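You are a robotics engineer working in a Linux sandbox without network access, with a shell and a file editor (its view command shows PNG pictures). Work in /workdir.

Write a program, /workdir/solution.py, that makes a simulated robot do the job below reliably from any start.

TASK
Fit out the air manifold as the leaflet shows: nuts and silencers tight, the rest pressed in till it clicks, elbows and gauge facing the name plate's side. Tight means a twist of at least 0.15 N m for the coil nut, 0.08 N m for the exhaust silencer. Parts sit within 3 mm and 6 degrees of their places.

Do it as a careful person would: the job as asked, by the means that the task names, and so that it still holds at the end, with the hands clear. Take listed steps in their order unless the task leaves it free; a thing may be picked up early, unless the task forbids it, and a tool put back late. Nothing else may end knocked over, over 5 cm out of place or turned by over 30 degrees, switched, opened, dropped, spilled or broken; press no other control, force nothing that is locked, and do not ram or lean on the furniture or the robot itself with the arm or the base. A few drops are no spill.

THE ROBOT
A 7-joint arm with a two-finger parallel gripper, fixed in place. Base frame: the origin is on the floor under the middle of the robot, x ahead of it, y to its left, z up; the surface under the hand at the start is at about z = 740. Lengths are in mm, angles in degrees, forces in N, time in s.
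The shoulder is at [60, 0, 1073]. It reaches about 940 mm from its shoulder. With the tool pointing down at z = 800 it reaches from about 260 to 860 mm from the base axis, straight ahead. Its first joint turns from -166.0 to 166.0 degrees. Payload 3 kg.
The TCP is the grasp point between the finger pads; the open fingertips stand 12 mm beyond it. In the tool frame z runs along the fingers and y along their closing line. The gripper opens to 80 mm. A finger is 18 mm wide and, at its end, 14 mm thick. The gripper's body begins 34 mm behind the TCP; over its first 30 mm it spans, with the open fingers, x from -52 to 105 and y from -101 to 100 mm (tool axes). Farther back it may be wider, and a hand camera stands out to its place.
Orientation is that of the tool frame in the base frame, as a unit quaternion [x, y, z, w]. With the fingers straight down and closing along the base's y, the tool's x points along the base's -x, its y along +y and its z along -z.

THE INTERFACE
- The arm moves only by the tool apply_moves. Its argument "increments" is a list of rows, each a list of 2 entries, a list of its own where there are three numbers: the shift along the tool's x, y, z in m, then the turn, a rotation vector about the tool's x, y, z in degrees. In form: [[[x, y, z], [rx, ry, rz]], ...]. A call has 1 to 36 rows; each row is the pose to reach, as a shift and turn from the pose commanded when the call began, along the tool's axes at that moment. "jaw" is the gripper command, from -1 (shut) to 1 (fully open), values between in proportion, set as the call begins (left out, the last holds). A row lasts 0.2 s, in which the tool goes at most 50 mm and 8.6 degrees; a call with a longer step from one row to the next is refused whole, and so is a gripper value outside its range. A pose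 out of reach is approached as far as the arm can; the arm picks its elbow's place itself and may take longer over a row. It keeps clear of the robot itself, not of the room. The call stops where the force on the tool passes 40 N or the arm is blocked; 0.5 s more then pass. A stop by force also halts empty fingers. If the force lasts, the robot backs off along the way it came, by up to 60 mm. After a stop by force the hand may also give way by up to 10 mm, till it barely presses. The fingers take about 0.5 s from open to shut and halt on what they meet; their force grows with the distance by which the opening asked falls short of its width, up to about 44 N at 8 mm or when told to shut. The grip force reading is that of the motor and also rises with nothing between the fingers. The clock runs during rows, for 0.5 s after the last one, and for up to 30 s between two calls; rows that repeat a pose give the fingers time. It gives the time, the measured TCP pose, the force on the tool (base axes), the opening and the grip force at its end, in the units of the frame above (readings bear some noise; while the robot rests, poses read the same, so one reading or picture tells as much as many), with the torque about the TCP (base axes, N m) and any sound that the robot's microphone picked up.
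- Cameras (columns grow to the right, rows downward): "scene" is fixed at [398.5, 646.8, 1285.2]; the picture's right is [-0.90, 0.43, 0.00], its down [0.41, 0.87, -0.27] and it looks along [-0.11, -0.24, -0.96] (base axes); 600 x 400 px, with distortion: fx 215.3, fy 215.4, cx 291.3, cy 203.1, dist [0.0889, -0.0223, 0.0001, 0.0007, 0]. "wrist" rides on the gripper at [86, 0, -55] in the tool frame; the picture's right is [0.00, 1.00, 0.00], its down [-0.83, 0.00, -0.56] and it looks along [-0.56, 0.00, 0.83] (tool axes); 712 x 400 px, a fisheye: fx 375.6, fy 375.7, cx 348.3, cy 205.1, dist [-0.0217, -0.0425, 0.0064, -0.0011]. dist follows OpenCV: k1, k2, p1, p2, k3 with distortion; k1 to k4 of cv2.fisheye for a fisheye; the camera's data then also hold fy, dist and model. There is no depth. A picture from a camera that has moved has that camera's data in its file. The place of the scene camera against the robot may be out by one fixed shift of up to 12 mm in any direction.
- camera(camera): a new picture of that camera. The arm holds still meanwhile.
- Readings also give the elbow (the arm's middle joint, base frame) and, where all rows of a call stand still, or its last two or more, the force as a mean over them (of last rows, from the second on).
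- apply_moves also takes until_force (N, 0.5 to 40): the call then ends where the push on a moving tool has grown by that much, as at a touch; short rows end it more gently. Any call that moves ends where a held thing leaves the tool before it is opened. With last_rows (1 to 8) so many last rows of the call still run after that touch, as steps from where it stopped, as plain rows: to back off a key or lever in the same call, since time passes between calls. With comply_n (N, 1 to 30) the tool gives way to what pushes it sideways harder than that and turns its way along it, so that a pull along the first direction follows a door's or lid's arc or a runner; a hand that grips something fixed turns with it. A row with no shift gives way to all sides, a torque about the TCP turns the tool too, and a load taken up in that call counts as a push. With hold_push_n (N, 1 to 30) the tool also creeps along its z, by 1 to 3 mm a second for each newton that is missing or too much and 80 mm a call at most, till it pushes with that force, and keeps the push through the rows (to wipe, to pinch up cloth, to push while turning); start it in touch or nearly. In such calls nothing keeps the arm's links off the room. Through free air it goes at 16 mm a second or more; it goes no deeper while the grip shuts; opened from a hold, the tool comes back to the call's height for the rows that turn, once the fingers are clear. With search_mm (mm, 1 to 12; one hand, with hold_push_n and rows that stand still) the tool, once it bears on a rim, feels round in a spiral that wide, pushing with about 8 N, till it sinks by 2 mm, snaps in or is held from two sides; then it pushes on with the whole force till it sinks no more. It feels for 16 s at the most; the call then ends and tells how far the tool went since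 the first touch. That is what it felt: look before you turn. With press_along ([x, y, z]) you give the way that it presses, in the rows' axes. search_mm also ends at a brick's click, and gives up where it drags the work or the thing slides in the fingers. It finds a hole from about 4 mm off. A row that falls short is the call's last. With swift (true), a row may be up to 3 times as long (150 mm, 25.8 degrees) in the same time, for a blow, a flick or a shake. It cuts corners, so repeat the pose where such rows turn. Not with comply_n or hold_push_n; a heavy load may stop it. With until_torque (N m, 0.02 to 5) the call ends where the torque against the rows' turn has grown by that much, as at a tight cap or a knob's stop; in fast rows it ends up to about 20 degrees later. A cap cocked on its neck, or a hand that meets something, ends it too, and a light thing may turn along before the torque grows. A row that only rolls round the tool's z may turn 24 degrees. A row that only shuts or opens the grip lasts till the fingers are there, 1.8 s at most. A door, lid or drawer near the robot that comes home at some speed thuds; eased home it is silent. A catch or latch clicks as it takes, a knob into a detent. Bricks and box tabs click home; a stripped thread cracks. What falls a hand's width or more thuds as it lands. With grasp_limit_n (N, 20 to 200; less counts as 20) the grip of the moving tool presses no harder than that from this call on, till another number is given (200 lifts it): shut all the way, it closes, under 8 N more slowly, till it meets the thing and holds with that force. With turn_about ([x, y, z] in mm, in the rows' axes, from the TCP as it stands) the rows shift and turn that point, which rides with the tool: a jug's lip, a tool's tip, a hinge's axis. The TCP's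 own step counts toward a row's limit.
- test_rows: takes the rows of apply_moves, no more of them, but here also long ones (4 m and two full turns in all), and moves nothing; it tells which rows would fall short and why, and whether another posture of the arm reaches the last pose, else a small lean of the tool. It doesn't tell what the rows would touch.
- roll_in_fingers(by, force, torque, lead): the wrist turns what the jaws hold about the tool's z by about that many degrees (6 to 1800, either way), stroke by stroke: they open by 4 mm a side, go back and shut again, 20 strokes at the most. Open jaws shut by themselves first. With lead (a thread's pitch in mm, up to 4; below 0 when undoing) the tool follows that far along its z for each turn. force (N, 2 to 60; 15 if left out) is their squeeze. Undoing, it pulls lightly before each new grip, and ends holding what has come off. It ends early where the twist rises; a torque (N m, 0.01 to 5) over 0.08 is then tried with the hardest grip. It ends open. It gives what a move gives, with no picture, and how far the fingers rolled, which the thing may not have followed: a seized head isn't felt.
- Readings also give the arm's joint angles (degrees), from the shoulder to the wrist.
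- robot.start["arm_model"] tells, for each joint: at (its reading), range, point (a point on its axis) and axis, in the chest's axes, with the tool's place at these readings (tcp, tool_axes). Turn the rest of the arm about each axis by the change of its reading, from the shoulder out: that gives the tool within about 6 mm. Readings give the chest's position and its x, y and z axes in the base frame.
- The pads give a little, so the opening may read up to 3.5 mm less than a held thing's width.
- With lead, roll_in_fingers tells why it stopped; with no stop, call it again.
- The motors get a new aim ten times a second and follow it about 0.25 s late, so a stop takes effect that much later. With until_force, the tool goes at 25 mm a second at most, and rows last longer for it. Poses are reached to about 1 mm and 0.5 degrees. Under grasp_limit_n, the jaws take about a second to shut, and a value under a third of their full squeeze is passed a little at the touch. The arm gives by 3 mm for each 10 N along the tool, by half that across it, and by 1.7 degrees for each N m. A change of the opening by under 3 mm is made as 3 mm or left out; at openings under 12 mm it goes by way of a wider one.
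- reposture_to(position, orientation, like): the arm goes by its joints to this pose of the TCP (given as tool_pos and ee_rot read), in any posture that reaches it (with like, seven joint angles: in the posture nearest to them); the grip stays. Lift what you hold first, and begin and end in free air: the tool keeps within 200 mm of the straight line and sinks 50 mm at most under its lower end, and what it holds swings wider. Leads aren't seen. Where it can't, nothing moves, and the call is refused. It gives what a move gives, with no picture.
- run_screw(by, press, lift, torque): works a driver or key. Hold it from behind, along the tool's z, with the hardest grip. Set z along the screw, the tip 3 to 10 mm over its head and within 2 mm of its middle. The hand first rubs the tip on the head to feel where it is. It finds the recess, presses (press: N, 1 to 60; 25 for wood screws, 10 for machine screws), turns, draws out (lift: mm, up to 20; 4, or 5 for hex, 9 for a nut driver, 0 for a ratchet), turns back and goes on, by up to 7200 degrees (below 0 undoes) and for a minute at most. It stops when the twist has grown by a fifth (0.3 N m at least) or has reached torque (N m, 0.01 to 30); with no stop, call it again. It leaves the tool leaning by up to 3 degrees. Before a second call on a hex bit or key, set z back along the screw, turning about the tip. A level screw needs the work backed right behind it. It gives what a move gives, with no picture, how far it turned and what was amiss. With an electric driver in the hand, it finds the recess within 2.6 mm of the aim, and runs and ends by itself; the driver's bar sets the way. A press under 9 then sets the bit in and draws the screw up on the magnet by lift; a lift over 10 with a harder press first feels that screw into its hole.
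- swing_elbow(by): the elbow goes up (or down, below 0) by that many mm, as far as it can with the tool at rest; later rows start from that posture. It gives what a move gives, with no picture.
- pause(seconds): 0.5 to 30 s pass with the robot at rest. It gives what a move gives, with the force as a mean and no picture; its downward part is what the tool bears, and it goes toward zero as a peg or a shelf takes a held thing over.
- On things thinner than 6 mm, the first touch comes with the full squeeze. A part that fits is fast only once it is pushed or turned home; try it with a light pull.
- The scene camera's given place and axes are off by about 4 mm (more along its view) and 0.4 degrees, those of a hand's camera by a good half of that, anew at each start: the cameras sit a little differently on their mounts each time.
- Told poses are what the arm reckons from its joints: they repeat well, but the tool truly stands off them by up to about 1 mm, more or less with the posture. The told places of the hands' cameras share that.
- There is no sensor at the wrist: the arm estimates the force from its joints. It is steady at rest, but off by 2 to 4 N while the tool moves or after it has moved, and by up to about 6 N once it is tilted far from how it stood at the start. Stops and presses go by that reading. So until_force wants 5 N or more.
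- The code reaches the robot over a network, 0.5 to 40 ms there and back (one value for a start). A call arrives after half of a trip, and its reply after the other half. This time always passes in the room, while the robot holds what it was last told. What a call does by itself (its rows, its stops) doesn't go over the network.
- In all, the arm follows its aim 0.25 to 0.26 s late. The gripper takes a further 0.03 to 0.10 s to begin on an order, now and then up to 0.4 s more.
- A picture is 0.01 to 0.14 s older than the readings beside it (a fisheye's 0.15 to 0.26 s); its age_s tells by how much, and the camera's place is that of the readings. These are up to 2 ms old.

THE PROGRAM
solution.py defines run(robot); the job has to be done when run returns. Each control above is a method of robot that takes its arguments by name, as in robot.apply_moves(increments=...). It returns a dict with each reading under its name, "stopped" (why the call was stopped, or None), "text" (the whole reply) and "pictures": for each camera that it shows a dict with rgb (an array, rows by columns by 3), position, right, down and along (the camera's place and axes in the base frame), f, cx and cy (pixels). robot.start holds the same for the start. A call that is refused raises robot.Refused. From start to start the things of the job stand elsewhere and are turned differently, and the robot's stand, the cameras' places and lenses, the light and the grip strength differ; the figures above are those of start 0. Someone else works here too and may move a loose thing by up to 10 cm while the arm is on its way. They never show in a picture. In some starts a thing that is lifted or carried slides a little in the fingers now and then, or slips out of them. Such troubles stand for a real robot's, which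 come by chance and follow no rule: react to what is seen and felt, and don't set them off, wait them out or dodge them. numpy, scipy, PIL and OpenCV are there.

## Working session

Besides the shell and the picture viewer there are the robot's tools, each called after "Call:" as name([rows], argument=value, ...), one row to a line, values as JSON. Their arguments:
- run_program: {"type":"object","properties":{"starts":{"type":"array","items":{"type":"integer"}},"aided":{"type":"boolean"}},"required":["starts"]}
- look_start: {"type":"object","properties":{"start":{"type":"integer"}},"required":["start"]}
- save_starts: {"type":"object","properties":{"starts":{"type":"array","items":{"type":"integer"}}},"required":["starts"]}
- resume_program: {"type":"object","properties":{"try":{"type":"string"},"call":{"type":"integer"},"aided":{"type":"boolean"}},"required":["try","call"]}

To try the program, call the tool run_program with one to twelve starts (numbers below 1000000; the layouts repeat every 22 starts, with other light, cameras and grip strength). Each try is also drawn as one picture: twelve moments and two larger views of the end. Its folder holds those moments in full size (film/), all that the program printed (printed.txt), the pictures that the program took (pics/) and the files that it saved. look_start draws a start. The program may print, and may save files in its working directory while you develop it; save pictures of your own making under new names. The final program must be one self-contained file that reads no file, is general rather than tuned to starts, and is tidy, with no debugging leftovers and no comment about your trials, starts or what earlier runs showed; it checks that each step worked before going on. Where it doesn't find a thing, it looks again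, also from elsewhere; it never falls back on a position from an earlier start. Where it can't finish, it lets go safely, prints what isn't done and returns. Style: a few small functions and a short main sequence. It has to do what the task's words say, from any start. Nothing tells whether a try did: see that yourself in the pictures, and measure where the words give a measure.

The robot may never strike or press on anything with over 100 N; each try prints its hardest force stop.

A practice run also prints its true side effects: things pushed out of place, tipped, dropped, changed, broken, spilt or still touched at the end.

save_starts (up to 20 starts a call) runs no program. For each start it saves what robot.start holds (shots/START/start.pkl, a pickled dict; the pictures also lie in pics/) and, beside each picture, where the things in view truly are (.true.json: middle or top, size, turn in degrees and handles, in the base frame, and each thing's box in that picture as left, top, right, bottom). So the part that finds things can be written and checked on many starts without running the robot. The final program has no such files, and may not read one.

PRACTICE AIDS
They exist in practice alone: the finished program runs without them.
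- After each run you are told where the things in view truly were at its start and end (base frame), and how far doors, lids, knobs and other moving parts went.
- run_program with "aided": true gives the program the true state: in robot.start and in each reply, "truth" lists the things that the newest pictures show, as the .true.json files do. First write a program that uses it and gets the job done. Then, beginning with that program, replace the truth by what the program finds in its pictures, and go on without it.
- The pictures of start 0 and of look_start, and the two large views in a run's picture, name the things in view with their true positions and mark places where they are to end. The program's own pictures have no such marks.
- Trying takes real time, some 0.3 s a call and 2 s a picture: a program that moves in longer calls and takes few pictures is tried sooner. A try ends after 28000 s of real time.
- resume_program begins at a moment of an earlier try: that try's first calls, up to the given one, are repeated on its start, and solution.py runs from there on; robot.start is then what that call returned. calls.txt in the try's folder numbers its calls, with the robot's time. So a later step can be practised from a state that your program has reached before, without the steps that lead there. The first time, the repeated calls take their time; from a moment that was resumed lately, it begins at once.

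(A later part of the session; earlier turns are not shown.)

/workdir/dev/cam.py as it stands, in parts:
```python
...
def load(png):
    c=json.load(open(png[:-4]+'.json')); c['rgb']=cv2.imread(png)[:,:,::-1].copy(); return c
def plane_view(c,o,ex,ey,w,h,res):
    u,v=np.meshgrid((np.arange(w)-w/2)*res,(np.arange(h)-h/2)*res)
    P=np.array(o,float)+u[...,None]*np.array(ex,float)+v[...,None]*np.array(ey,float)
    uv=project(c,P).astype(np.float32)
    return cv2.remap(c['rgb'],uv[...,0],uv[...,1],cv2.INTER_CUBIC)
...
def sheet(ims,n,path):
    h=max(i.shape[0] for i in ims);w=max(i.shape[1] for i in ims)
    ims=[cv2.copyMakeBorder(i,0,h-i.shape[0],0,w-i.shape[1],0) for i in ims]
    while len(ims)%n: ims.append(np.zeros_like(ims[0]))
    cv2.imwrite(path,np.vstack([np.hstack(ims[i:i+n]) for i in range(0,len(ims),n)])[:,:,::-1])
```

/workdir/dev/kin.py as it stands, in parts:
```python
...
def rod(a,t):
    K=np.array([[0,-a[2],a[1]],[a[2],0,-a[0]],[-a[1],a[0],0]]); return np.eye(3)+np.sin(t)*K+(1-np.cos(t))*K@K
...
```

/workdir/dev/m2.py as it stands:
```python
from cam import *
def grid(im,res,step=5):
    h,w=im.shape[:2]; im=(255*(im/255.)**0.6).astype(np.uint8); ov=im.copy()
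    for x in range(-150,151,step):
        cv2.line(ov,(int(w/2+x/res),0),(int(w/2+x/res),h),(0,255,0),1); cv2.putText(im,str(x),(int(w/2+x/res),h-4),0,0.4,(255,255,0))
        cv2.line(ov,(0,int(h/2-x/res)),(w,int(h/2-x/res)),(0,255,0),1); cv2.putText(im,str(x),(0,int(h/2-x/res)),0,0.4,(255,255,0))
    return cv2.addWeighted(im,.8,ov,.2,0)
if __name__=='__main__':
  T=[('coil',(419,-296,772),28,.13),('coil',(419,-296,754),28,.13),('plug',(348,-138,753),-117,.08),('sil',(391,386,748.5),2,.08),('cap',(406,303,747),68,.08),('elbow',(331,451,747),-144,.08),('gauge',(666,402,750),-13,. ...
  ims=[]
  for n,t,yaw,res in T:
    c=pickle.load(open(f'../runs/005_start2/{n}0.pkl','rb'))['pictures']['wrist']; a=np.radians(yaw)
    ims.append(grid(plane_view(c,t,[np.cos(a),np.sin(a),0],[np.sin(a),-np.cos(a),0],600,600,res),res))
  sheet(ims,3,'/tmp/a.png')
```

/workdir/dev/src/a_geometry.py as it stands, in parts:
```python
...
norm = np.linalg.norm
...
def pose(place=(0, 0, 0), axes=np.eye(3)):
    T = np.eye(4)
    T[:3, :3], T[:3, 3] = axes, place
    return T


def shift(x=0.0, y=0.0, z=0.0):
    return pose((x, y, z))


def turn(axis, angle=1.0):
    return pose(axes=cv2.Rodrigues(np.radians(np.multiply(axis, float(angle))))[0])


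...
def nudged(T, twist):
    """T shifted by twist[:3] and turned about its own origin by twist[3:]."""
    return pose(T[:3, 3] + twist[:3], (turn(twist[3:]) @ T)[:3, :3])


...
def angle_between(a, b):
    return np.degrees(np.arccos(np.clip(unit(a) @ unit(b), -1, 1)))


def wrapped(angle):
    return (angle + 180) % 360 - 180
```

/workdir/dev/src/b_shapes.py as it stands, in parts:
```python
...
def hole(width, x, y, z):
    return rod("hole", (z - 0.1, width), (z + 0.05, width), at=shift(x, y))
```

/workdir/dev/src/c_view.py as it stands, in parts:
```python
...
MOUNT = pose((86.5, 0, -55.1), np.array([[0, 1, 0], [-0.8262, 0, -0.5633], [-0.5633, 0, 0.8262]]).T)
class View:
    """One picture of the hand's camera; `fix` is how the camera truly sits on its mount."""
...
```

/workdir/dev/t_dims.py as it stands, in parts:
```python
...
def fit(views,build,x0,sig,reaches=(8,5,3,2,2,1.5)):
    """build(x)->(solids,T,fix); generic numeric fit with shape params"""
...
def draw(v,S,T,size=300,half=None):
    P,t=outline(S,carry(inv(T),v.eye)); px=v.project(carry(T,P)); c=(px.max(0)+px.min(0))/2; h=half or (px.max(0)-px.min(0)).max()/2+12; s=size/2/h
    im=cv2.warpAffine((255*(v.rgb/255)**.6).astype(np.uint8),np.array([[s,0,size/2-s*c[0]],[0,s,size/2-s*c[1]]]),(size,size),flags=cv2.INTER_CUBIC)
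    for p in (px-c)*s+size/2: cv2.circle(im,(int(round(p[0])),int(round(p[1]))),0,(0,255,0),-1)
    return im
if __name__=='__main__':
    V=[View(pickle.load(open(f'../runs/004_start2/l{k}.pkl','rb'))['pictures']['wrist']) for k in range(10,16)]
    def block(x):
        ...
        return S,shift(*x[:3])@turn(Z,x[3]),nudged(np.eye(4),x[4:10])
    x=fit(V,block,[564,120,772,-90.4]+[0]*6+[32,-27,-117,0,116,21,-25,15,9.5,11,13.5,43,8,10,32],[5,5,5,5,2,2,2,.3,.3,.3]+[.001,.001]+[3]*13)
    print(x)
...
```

```bash
cd /workdir; python3 - <<'E'
import pickle,glob
for f in ('sil0','rack0','gauge2'):
    o=pickle.load(open(f'runs/007_start2/{f}.pkl','rb')); print(f,o['text'],[(t['name'],t['centre']) for t in o['truth']])
print(o['truth'][0])
E
cd dev; sed -i 's/^MOUNT = .*/MOUNT = pose((86.66, -0.2, -55.4), np.array([[0, 1, 0], [-0.82688, 0, -0.56238], [-0.56238, 0, 0.82688]]).T)/' src/c_view.py
sed -i "s#V=\[View(pickle.load(open(f'../runs/004_start2/l{k}.pkl','rb'))\['pictures'\]\['wrist'\]) for k in range(10,16)\]#V=[View(pickle.load(open(f'../runs/007_start2/b{k}.pkl','rb'))['pictures']['wrist']) for k in range(11)]#; s/\[564,120,772,-90.4\]+\[0\]\*6/[566,119,774.5,-90.4]+[0,3,0,0,0,0]/; s/\[32,-27,-117,0,116,21,-25,15,9.5,11,13.5,43,8,10,32\]/[32,-27,-117,-1,117,22,-24,15,9,10.3,13,40,8,10,30]/" t_dims.py; python3 t_dims.py
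```

```text
sil0 taken [('manifold block', [565.0, 120.0, 777.0]), ('solenoid coil', [320.0, 65.0, 756.0]), ('solenoid coil', [426.0, -99.0, 756.0]), ('solenoid coil', [419.0, -296.0, 756.0]), ('coil nut', [477.0, 201.0, 746.0]), ('coil plug', [743.0, -155.0, 753.0]), ('elbow fitting', [331.0, 451.0, 747.0]), ('blanking cap', [717.0, 446.0, 747.0]), ('coil nut', [478.0, 141.0, 746.0]), ('coil plug', [400.0, 85.0, 753.0]), ('elbow fitting', [623.0, 316.0, 747.0]), ('blanking cap', [286.0, 261.0, 747.0]), ('coil nut', [662.0, -372.0, 746.0]), ('coil plug', [348.0, -138.0, 753.0]), ('elbow fitting', [690.0, 525.0, 747.0]), ('blanking cap', [406.0, 303.0, 747.0])]
rack0 taken [('manifold block', [565.0, 120.0, 777.0]), ('solenoid coil', [320.0, 65.0, 756.0]), ('solenoid coil', [360.0, -35.0, 756.0]), ('solenoid coil', [419.0, -296.0, 756.0]), ('coil nut', [477.0, 201.0, 746.0]), ('coil plug', [743.0, -155.0, 753.0]), ('elbow fitting', [331.0, 451.0, 747.0]), ('blanking cap', [717.0, 446.0, 747.0]), ('coil nut', [478.0, 141.0, 746.0]), ('coil plug', [400.0, 85.0, 753.0]), ('elbow fitting', [623.0, 316.0, 747.0]), ('blanking cap', [286.0, 261.0, 747.0]), ('coil nut', [662.0, -372.0, 746.0]), ('coil plug', [348.0, -138.0, 753.0]), ('elbow fitting', [690.0, 525.0, 747.0]), ('blanking cap', [406.0, 303.0, 747.0])]
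gauge2 taken [('manifold block', [565.0, 120.0, 777.0]), ('solenoid coil', [320.0, 65.0, 756.0]), ('solenoid coil', [426.0, -99.0, 756.0]), ('solenoid coil', [419.0, -296.0, 756.0]), ('coil nut', [477.0, 201.0, 746.0]), ('coil plug', [743.0, -155.0, 753.0]), ('elbow fitting', [331.0, 451.0, 747.0]), ('blanking cap', [717.0, 446.0, 747.0]), ('coil nut', [478.0, 141.0, 746.0]), ('coil plug', [400.0, 85.0, 753.0]), ('elbow fitting', [623.0, 316.0, 747.0]), ('blanking cap', [286.0, 261.0, 747.0]), ('coil nut', [662.0, -372.0, 746.0]), ('coil plug', [348.0, -138.0, 753.0]), ('elbow fitting', [690.0, 525.0, 747.0]), ('blanking cap', [406.0, 303.0, 747.0])]
{'name': 'manifold block', 'centre': [565.0, 120.0, 777.0], 'size': [300.0, 100.0, 75.0], 'yaw': -90.0, 'tilt': 0, 'foot_top_z': [740.0, 815.0]}
rms 0.21 inl 0.45
[ 565.8   119.81  774.1   -90.1     0.1     3.2     0.15   -0.01   -0.01   -0.36   32.    -27.   -117.05   -1.03  116.92   21.95  -23.89   15.04
    8.9    10.26   13.1    40.03    8.5    10.04   30.04]
```

```bash
cd /workdir/dev; cat > t_dims2.py <<'E'
from t_dims import *
FIX=nudged(np.eye(4),np.array([.1,3.2,.15,-.01,-.01,-.36]))
def VV(n,ks=range(5)): return [View(pickle.load(open(f'../runs/007_start2/{n}{k}.pkl','rb'))['pictures']['wrist']) for k in ks]
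ims=[]
def do(name,mk,p0,names,ks=range(5)):
    V=VV(name,ks)
    def build(x):
        S,T=mk(*x[6:]); return S,shift(*x[:3])@turn(Z,x[3])@turn(Y,x[4])@turn(X,x[5])@T,FIX
    x=fit(V,build,list(p0)+list(names.values()),[5,5,5,10,3,3]+[1.5]*len(names))
    print(name,x[:6],dict(zip(names,x[6:].round(2).tolist())))
    S,T,_=build(x); ims.extend([draw(v,S,T,300) for v in V]+[np.zeros((9,9,3),np.uint8)]*(5-len(V)))
LIE=turn(Y,90) # part z -> +x
do('cap',lambda d,h,sd,sl:([rod('red',(0,d),(h-1,d),(h,d-2)),rod('red',(-sl,sd-1.6),(-sl+.8,sd),(0,sd))],LIE),[406.4,304,747,68+180,0,0],dict(d=14,h=16,sd=7.6,sl=14))
do('sil',lambda td,tl,hd,hh,bd,h,c:([rod('brass',(-tl,td),(0,td)),rod('brass',(0,hd),(hh,hd),sides=6,at=turn(Z,30)),rod('bronze',(hh,bd),(h-c,bd),(h,bd-2*c))],LIE),[378.5,386,748,2,0,0],dict(td=9,tl=5.5,hd=19,hh=8,bd=14,h=27,c=2.5))
do('elbow',lambda d,h,sd,sl,ah,ad,al,cl,cd:([rod('white',(0,d),(h-2,d),(h,d-4)),rod('black',(-sl,sd-1.6),(-sl+.8,sd),(0,sd)),rod('white',(0,ad),(al,ad),at=shift(z=ah)@turn(X,90)),rod('blue',(al,cd),(cl,cd),at=shift(z=ah)@turn(X,90))],LIE),[340,451,747,-144-90,0,0],dict(d=14,h=24,sd=7.6,sl=14,ah=16,ad=13.6,al=20,cl=23,cd=12))
do('gauge',lambda d,t,c,q,sd,sl:([rod('black',(-t/2,d-2),(-t/2+1,d),(t/2-1,d),(t/2,d-2),sides=32,at=shift(z=c)@turn(Y,90)),box('brass',(-q/2,q/2),(-q/2,q/2),(0,14)),rod('brass',(-sl,sd-1.6),(-sl+.8,sd),(0,sd))],LIE),[670,422,750,-13-90,0,0],dict(d=40,t=20,c=33,q=14,sd=7.6,sl=14))
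do('plug',lambda w,h,p,pl,gz,gd,gl:([box('grey',(-w/2,w/2),(-w/2,w/2),(0,h),(1.5,1.5,1.5)),box('black',(-p/2,p/2),(-p/2,p/2),(-pl,0)),rod('black',(w/2,gd),(gl,gd),sides=8,at=shift(z=gz)@turn(X,-90)@turn(Z,22.5))],LIE),[341,-136,753,-117+142,0,0],dict(w=26,h=26,p=11.6,pl=8,gz=13,gd=14,gl=18))
do('coil',lambda w,l,h,bd,sy,sw,sh,so:([box('black',(-w/2,w/2),(-l/2,l/2),(0,h),(2.5,2.5,0)),hole(bd,0,0,h),box('black',(-sw/2,sw/2),(sy-sw/2,sy+sw/2),(0,sh)),box('hole',(-so/2,so/2),(sy-so/2,sy+so/2),(sh-.1,sh+.05))],np.eye(4)),[426,-309,740,28,0,0],dict(w=28,l=30,h=32,bd=10.6,sy=31,sw=28,sh=14,so=14))
do('nut',lambda d,h,b:([rod('brass',(0,d),(h,d),sides=28),hole(b,0,0,h)],np.eye(4)),[477,201,740,0,0,0],dict(d=22,h=12,b=7.5),[0,1,2,3])
sheet(ims,5,'/tmp/a.png')
E
python3 t_dims2.py; python3 -c "
from m2 import *
ims=[]
for n,t in (('rack',(515,425,760)),('rack2',(588,-188,760))):
  for k in (0,2):
    c=pickle.load(open(f'../runs/007_start2/{n}{k}.pkl','rb'))['pictures']['wrist']
    ims.append(grid(plane_view(c,t,[0,-1,0],[-1,0,0],900,600 if n=='rack' else 300,.3),.3,10))
sheet(ims,2,'/tmp/b.png')"
```

```text
rms 0.24 inl 0.32
cap [406.46 304.31 746.98 248.81  -0.1    0.03] {'d': 13.83, 'h': 15.5, 'sd': 7.75, 'sl': 13.93}
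rms 0.23 inl 0.34
sil [379.79 385.94 749.33   1.9    3.41   0.23] {'td': 9.17, 'tl': 4.95, 'hd': 19.44, 'hh': 8.98, 'bd': 14.83, 'h': 27.75, 'c': 2.52}
rms 0.22 inl 0.2
elbow [ 340.54  451.5   747.19 -234.14    0.3     0.38] {'d': 14.37, 'h': 23.46, 'sd': 7.47, 'sl': 14.19, 'ah': 16.34, 'ad': 13.5, 'al': 20.0, 'cl': 23.0, 'cd': 12.0}
rms 0.23 inl 0.34
gauge [ 670.23  420.56  749.7  -103.28   -0.04   -0.43] {'d': 40.61, 't': 20.04, 'c': 32.66, 'q': 13.47, 'sd': 7.52, 'sl': 14.23}
rms 0.22 inl 0.13
plug [ 340.56 -137.48  752.73   24.41    1.28    0.54] {'w': 25.28, 'h': 24.55, 'p': 11.91, 'pl': 6.52, 'gz': 13.68, 'gd': 13.73, 'gl': 18.23}
rms 0.23 inl 0.31
coil [ 426.25 -308.96  740.64   27.73    0.12   -0.17] {'w': 27.93, 'l': 30.0, 'h': 31.63, 'bd': 11.3, 'sy': 30.83, 'sw': 27.88, 'sh': 13.84, 'so': 14.57}
rms 0.25 inl 0.31
nut [477.14 200.9  740.49   2.88   0.38  -0.78] {'d': 22.64, 'h': 11.62, 'b': 7.95}
```

View /tmp/a.png

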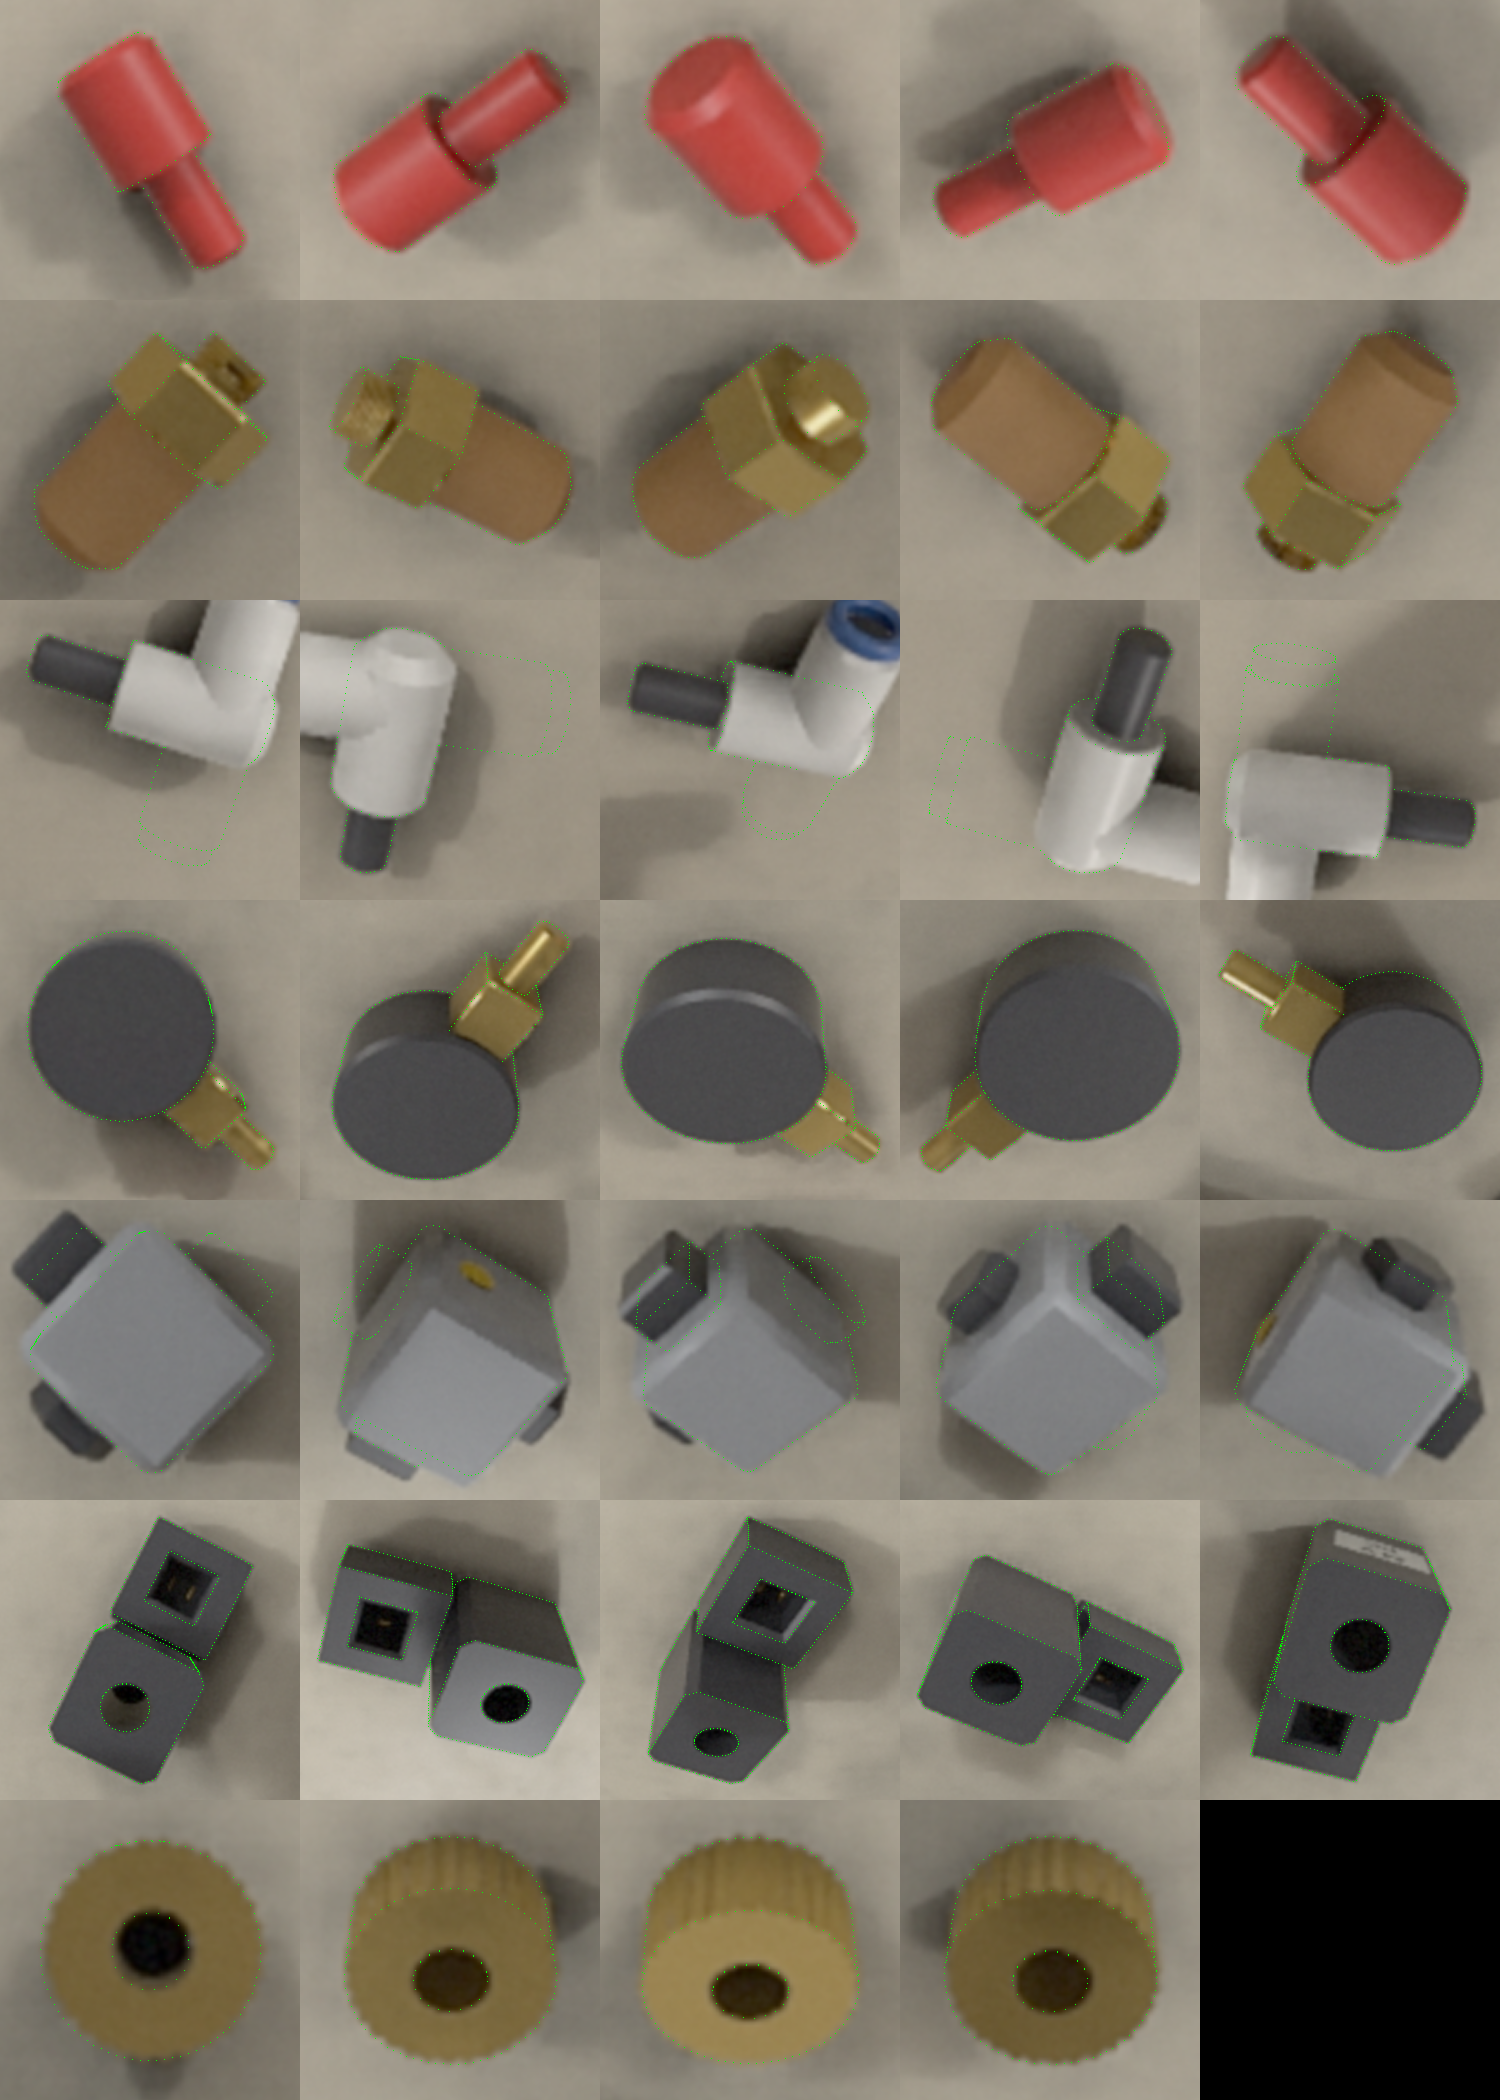

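View /tmp/b.png

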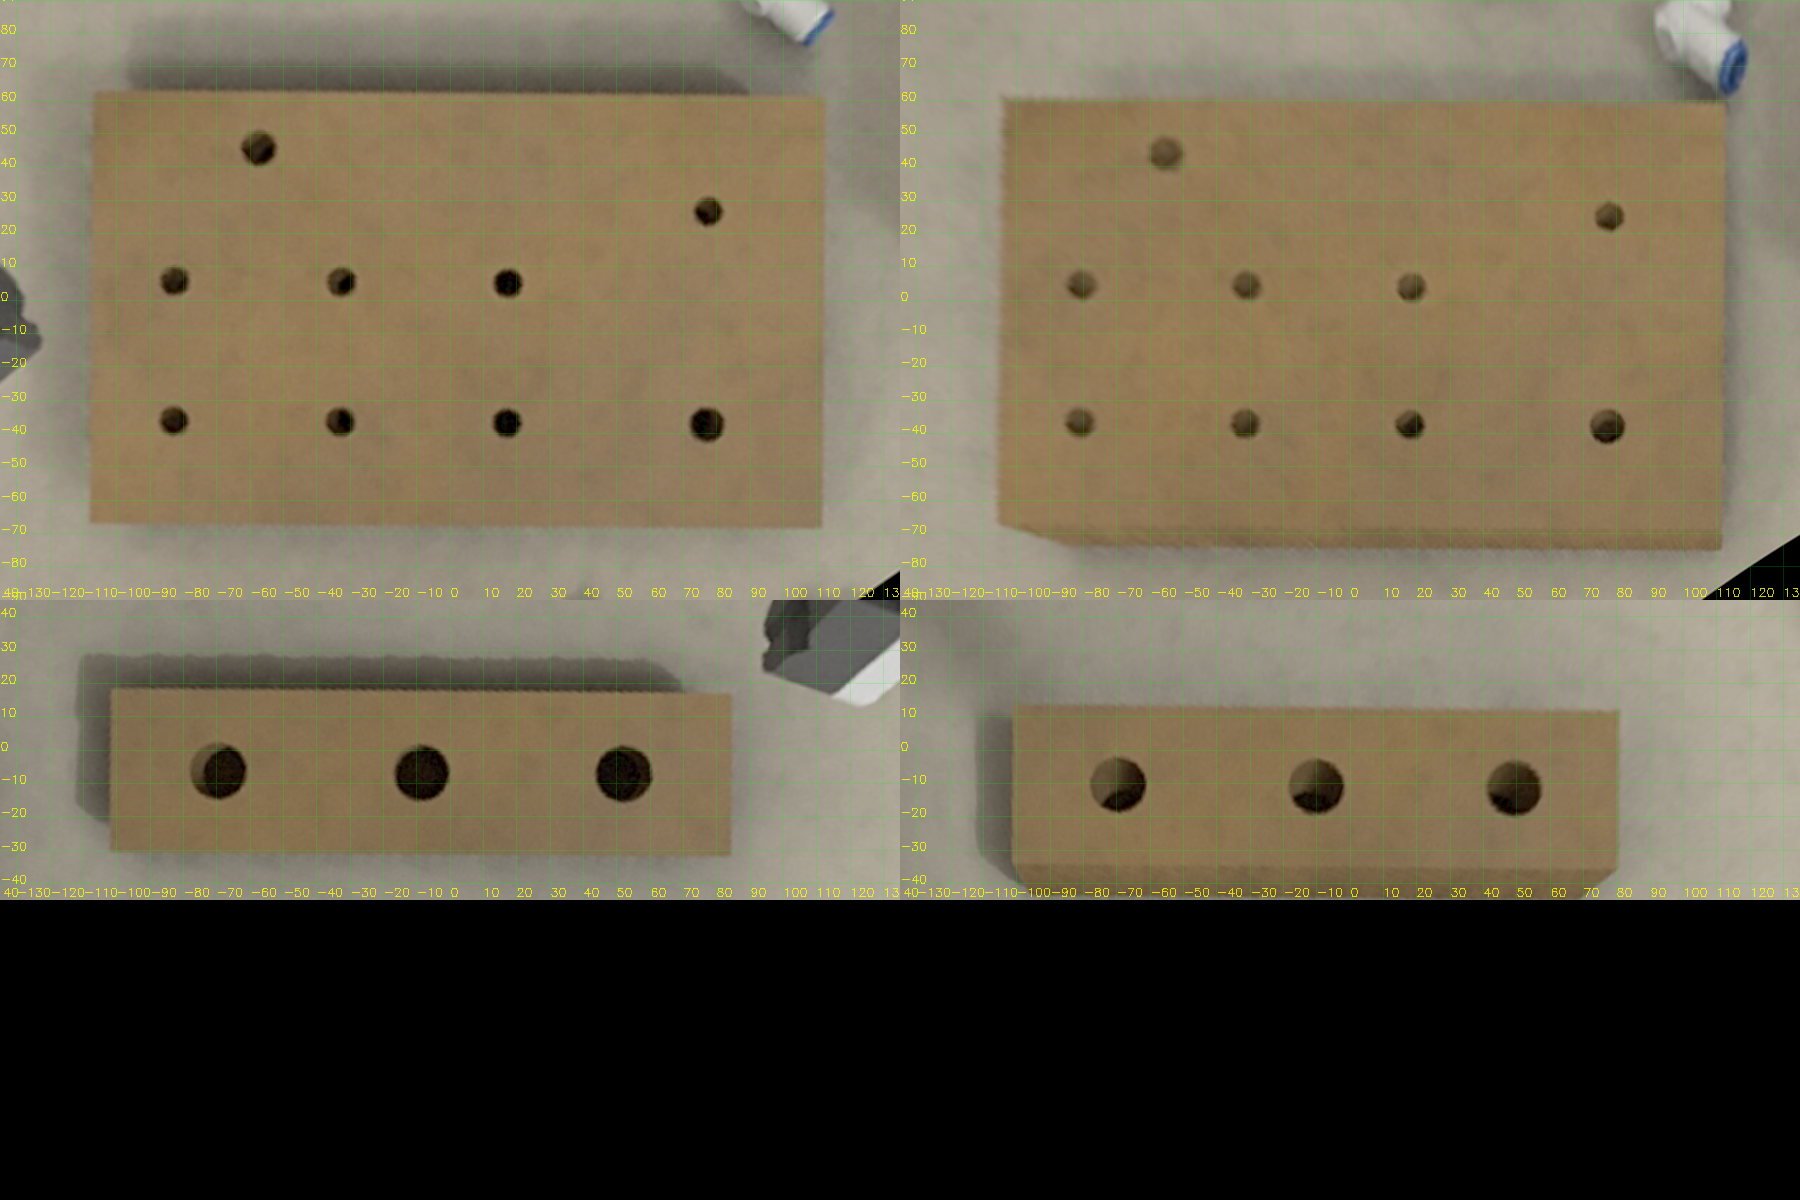

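```bash
cd /workdir
cd dev; cat > src/e_arm.py <<'E'
# ---------------------------------------------------------------- the arm

SHOULDER = np.array([60.0, 0.0, 1073.0])
UPPER, FORE = np.array([82.5, 0.0, 316.0]), np.array([-82.5, 0.0, 384.0])
WRIST_OFFSET, TOOL_LENGTH = 88.0, 207.0
LIMITS = np.array([[-164, 164], [-99, 99], [-164, 164], [22, 174], [-164, 164], [-33, 179], [-209, 119]], float)


def links(q):
    """The poses of the forearm's end and of the tool at the joint angles q."""
    elbow = pose(SHOULDER) @ turn(Z, q[0]) @ turn(Y, q[1]) @ turn(Z, q[2]) @ pose(UPPER) @ turn(Y, q[3])
    wrist = elbow @ pose(FORE) @ turn(Z, q[4])
    return wrist, wrist @ turn(Y, q[5]) @ shift(-WRIST_OFFSET) @ turn(Z, q[6]) @ shift(z=TOOL_LENGTH)


def spun(vectors, axis, angles):
    """Each row of vectors turned about the y (1) or z (2) axis by its own angle in radians."""
    i, j = (axis + 1) % 3, (axis + 2) % 3
    out, c, s = np.array(vectors), np.cos(angles), np.sin(angles)
    out[..., i], out[..., j] = c * vectors[..., i] - s * vectors[..., j], s * vectors[..., i] + c * vectors[..., j]
    return out


def postures(tool):
    """All sets of joint angles that put the tool there, one for each degree of the last joint."""
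    q7 = np.radians(np.arange(*LIMITS[6]))
    axes = spun(np.repeat(tool[:3, None, :3], len(q7), 1), 2, q7)
    reach = tool[:3, 3] - TOOL_LENGTH * tool[:3, 2] - SHOULDER + WRIST_OFFSET * axes[..., 0].T
    bend = ((reach ** 2).sum(1) - UPPER @ UPPER - FORE @ FORE) / (2 * norm(UPPER) * norm(FORE))
    q4 = np.radians(angle_between(UPPER, FORE)) + np.arccos(np.clip(bend, -1, 1))
    in_forearm = spun(np.tile(UPPER, (len(q7), 1)), 1, -q4) + FORE
    in_wrist = np.einsum("ni,inj->nj", reach, axes)
    sine = -in_wrist[:, 1] / in_forearm[:, 0]
    ok = np.tile(np.flatnonzero((abs(bend) < 1) & (abs(sine) < 1)), 2)
    q4, q7, q5 = q4[ok], q7[ok], np.arcsin(sine[ok])
    q5[len(ok) // 2:] = np.pi - q5[len(ok) // 2:]
    q6 = np.arctan2(in_forearm[ok, 0] * np.cos(q5), in_forearm[ok, 2]) - np.arctan2(in_wrist[ok, 0], in_wrist[ok, 2])
    R = spun(spun(spun(axes[:, ok], 1, q6), 2, q5), 1, q4)
    q = np.degrees([np.arctan2(R[1, :, 2], R[0, :, 2]), np.arccos(np.clip(R[2, :, 2], -1, 1)),
                    np.arctan2(R[2, :, 1], -R[2, :, 0]), q4, q5, q6, q7]).T
    q = np.vstack([q, q * (1, -1, 1, 1, 1, 1, 1) + (180, 0, 180, 0, 0, 0, 0)])
    q[:, :6] = wrapped(q[:, :6])
    return q[joint_room(q).min(1) > 3]


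def joint_room(q):
    return np.minimum(q - LIMITS[:, 0], LIMITS[:, 1] - q)


def strain(q):
    """How awkward a posture is: near a joint's end, or with the elbow swung aside."""
    return 3 * np.exp(-joint_room(q) / 10).sum(-1) + (q[..., 2] / 40) ** 2 + (q[..., 4] / 120) ** 2


def posture(tool, near=None):
    """The easiest posture for a tool pose, or the one nearest to `near`; None if it is out of reach."""
    q = postures(tool)
    q = q[abs(q[:, 2]) < 75]
    if not len(q):
        return None
    return q[np.argmin(strain(q) + (0 if near is None else (((q - near) / 15) ** 2).sum(1)))]


def hand_pose(place, azimuth, lean=0.0):
    """Fingers down with the camera looking towards `azimuth`; a positive lean lowers the camera."""
    return pose(place) @ turn(Z, azimuth) @ turn(Y, 180 - lean)


E
cat > t_ik.py <<'E'
import time,pickle
for f in ('a_geometry','e_arm'): exec(open(f'src/{f}.py').read())
np.set_printoptions(precision=1,suppress=True,linewidth=150)
s=pickle.load(open('../shots/3/start.pkl','rb'))
print(links(s['joint angles'])[1],s['tool_pos'])
rng=np.random.default_rng(0)
for i in range(5):
    T=hand_pose([rng.uniform(300,700),rng.uniform(-200,500),760],rng.uniform(-180,180),rng.uniform(-50,40)); t=time.time(); q=posture(T); dt=time.time()-t
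    print(q,None if q is None else abs(links(q)[1]-T).max(),dt, max([abs(links(x)[1]-T).max() for x in postures(T)[::7]],default=0))
for lean in (-57,-50,0,33,40):
  print('lean',lean)
  for r in (300,400,500,600,700,750,800,850,870):
    print(r,' '.join('  - ' if (q:=posture(hand_pose([60+r,0,757],a,lean))) is None else f'{strain(q):4.1f}' for a in range(-180,180,20)))
E
python3 t_ik.py; cd ..; cat dev/src/a_geometry.py dev/src/b_shapes.py dev/src/c_view.py dev/src/e_arm.py > solution.py; cat >> solution.py <<'E'
import pickle
def run(robot):
    robot.apply_moves(increments=[[[0,0,0],[0,0,0]]],jaw=-1)
    k=0; out=[]
    for r,lean,azs in ((360,-25,range(110,-51,-32)),(560,-10,range(-50,111,32))):
        for az in azs:
            T=hand_pose((0,0,0),az,lean); eye=np.array([60+r*np.cos(np.radians(az)),r*np.sin(np.radians(az)),1090]); T[:3,3]=eye-T[:3,:3]@MOUNT[:3,3]
            q=posture(T)
            try: o=robot.reposture_to(position=T[:3,3].tolist(),orientation=Rotation.from_matrix(T[:3,:3]).as_quat().tolist(),like=q.tolist())
            except robot.Refused as e: print('refused',r,az,e); continue
            if o['stopped']: print(o['stopped'])
            robot.pause(seconds=0.5); robot.camera(camera='wrist')
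E
```

```text
[[  -1.    -0.     0.    75.5]
 [  -0.     1.    -0.   437.9]
 [  -0.    -0.    -1.  1083. ]
 [   0.     0.     0.     1. ]] [75.7, 438.3, 1083.4]
[  8.3  28.4 -10.4 138.  154.6  37.   14. ] 3.410605131648481e-13 0.0008771419525146484 7.460698725481052e-13
[37.8 50.3 -0.  96.5  0.5 17.6 -1. ] 3.410605131648481e-13 0.0003788471221923828 3.979039320256561e-13
[ 58.6  60.5  -3.9  74.2 -37.7  79.4 -39. ] 4.440892098500626e-16 0.0003237724304199219 5.115907697472721e-13
[ -7.4  41.7  -3.8 108.3 -52.6  41.3 -49. ] 1.1368683772161603e-13 0.00033593177795410156 5.684341886080801e-13
[ 14.7  40.3   0.9 109.8  21.6  32.3  69. ] 2.2737367544323206e-13 0.0003387928009033203 6.536993168992922e-13
lean -57
300  5.5  4.0  2.3  1.4  0.8  0.4  0.2  0.1  0.1  0.0  0.1  0.1  0.2  0.4  0.8  1.4  2.3  4.0
400   -   2.9  1.4  0.9  0.5  0.3  0.1  0.1  0.0  0.0  0.0  0.1  0.1  0.3  0.5  0.9  1.4  2.9
500   -   2.5  1.2  0.7  0.4  0.2  0.1  0.1  0.1  0.1  0.1  0.1  0.1  0.2  0.4  0.7  1.2  2.5
600   -   2.2  1.0  0.8  0.4  0.2  0.2  0.4   -    -    -   0.3  0.2  0.2  0.4  0.8  1.0  2.2
700   -   1.7  0.9  0.5  0.4  0.5   -    -    -    -    -    -    -   0.5  0.4  0.5  0.9  1.7
750  5.4  1.5  0.8  0.5  0.5   -    -    -    -    -    -    -    -    -   0.5  0.5  0.8  1.5
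800  2.3  1.2  0.7  0.6   -    -    -    -    -    -    -    -    -    -    -   0.6  0.7  1.2
850  1.3  1.2  0.9   -    -    -    -    -    -    -    -    -    -    -    -    -   0.9  1.2
870  1.5  1.6  1.6   -    -    -    -    -    -    -    -    -    -    -    -    -   1.6  1.5
lean -50
300   -   4.2  2.4  1.5  0.9  0.5  0.3  0.2  0.1  0.1  0.1  0.2  0.3  0.5  0.9  1.5  2.4  4.2
400   -   3.0  1.5  0.9  0.5  0.3  0.1  0.1  0.0  0.0  0.0  0.1  0.1  0.3  0.5  0.9  1.5  3.0
500   -   2.4  1.1  0.7  0.4  0.2  0.1  0.1  0.0  0.0  0.0  0.1  0.1  0.2  0.4  0.7  1.1  2.4
600  5.7  1.9  0.9  0.6  0.3  0.2  0.1  0.2  0.4  0.6  0.4  0.2  0.1  0.2  0.3  0.6  0.9  1.9
700  3.7  1.4  0.8  0.5  0.3  0.3   -    -    -    -    -    -    -   0.3  0.3  0.5  0.8  1.4
750  2.1  1.1  0.7  0.4  0.4   -    -    -    -    -    -    -    -    -   0.4  0.4  0.7  1.1
800  1.1  0.9  0.6  0.5   -    -    -    -    -    -    -    -    -    -    -   0.5  0.6  0.9
850  0.7  1.0  0.8   -    -    -    -    -    -    -    -    -    -    -    -    -   0.8  0.8
870  0.9  1.6  1.8   -    -    -    -    -    -    -    -    -    -    -    -    -   1.6  1.1
lean 0
300  1.3  1.3  1.4  1.3  1.3  1.3  1.3  1.3  1.3  1.3  1.3  1.3  1.3  1.3  1.3  1.3  1.3  1.3
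400  0.5  0.6  1.0  0.8  0.5  0.5  0.4  0.4  0.4  0.4  0.4  0.4  0.4  0.4  0.4  0.4  0.4  0.4
500  0.2  0.5  1.1  0.7  0.3  0.1  0.1  0.1  0.1  0.1  0.1  0.1  0.1  0.1  0.1  0.1  0.1  0.1
600  0.1  0.5  1.4  0.9  0.3  0.1  0.0  0.0  0.0  0.0  0.0  0.0  0.0  0.0  0.0  0.0  0.0  0.0
700  0.2  0.6  2.0  1.2  0.3  0.1  0.0  0.0  0.0  0.0  0.0  0.0  0.0  0.0  0.0  0.0  0.0  0.1
750  0.2  0.8  2.7  1.5  0.4  0.2  0.1  0.1  0.1  0.1  0.1  0.1  0.1  0.1  0.1  0.1  0.1  0.1
800   -    -    -    -    -    -    -    -    -    -    -    -    -    -    -    -    -    - 
850   -    -    -    -    -    -    -    -    -    -    -    -    -    -    -    -    -    - 
870   -    -    -    -    -    -    -    -    -    -    -    -    -    -    -    -    -    - 
lean 33
300  0.4  0.5  0.7  0.9  1.3  1.6  1.9  2.4  4.2  7.3  4.0  2.3  1.7  1.2  0.9  0.6  0.4  0.4
400  0.2  0.3  0.6  1.0  1.5  2.0  1.7  2.0  3.0  4.5  2.4  1.3  0.9  0.6  0.3  0.2  0.1  0.1
500  0.2  0.4  0.8  1.5  2.3  1.8  1.6  1.4  2.7  2.9  1.6  0.9  0.6  0.3  0.2  0.1  0.1  0.1
600  0.2  0.5  1.1  2.3  2.2  1.5  1.3  1.1  1.0  1.3  1.0  0.6  0.4  0.2  0.1  0.1  0.1  0.1
700   -    -    -   4.8  2.1  1.2  0.8  0.7  0.5  0.4  0.5  0.4  0.2  0.2  0.2  0.2  1.7   - 
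750   -    -    -    -   2.4  1.1  0.6  0.4  0.4  0.2  0.3  0.3  0.2  0.2  0.4   -    -    - 
800   -    -    -    -    -   1.6  0.5  0.3  0.2  0.2  0.2  0.3  0.3  1.1   -    -    -    - 
850   -    -    -    -    -    -    -   0.7  0.4  0.3  0.4  0.7   -    -    -    -    -    - 
870   -    -    -    -    -    -    -    -   1.1  0.8  1.1   -    -    -    -    -    -    - 
lean 40
300  0.3  0.4  0.6  0.8  1.1  1.4  1.8  2.5  4.3   -   4.3  2.5  1.7  1.2  0.8  0.5  0.3  0.3
400  0.2  0.3  0.5  0.9  1.3  1.6  1.7  1.9  3.1  6.3  2.8  1.5  0.9  0.6  0.3  0.2  0.1  0.1
500  0.2  0.4  0.7  1.3  2.2  2.1  1.8  2.1  2.7  4.4  2.0  1.1  0.7  0.4  0.2  0.1  0.1  0.1
600  0.3  0.5  1.2  2.3  2.6  2.0  1.7  1.4  2.3  2.8  1.4  0.8  0.5  0.3  0.2  0.1  0.1  0.1
700   -    -    -   7.2  2.7  1.7  1.3  1.3  0.9  1.0  0.9  0.5  0.3  0.2  0.2  0.5   -    - 
750   -    -    -    -   3.3  1.5  1.1  0.9  0.7  0.5  0.7  0.4  0.3  0.3  0.9   -    -    - 
800   -    -    -    -    -   2.2  0.8  0.6  0.5  0.3  0.5  0.4  0.4  1.5   -    -    -    - 
850   -    -    -    -    -    -    -   0.7  0.5  0.4  0.5  0.6   -    -    -    -    -    - 
870   -    -    -    -    -    -    -   4.2  0.8  0.6  0.8  4.2   -    -    -    -    -    - 
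```

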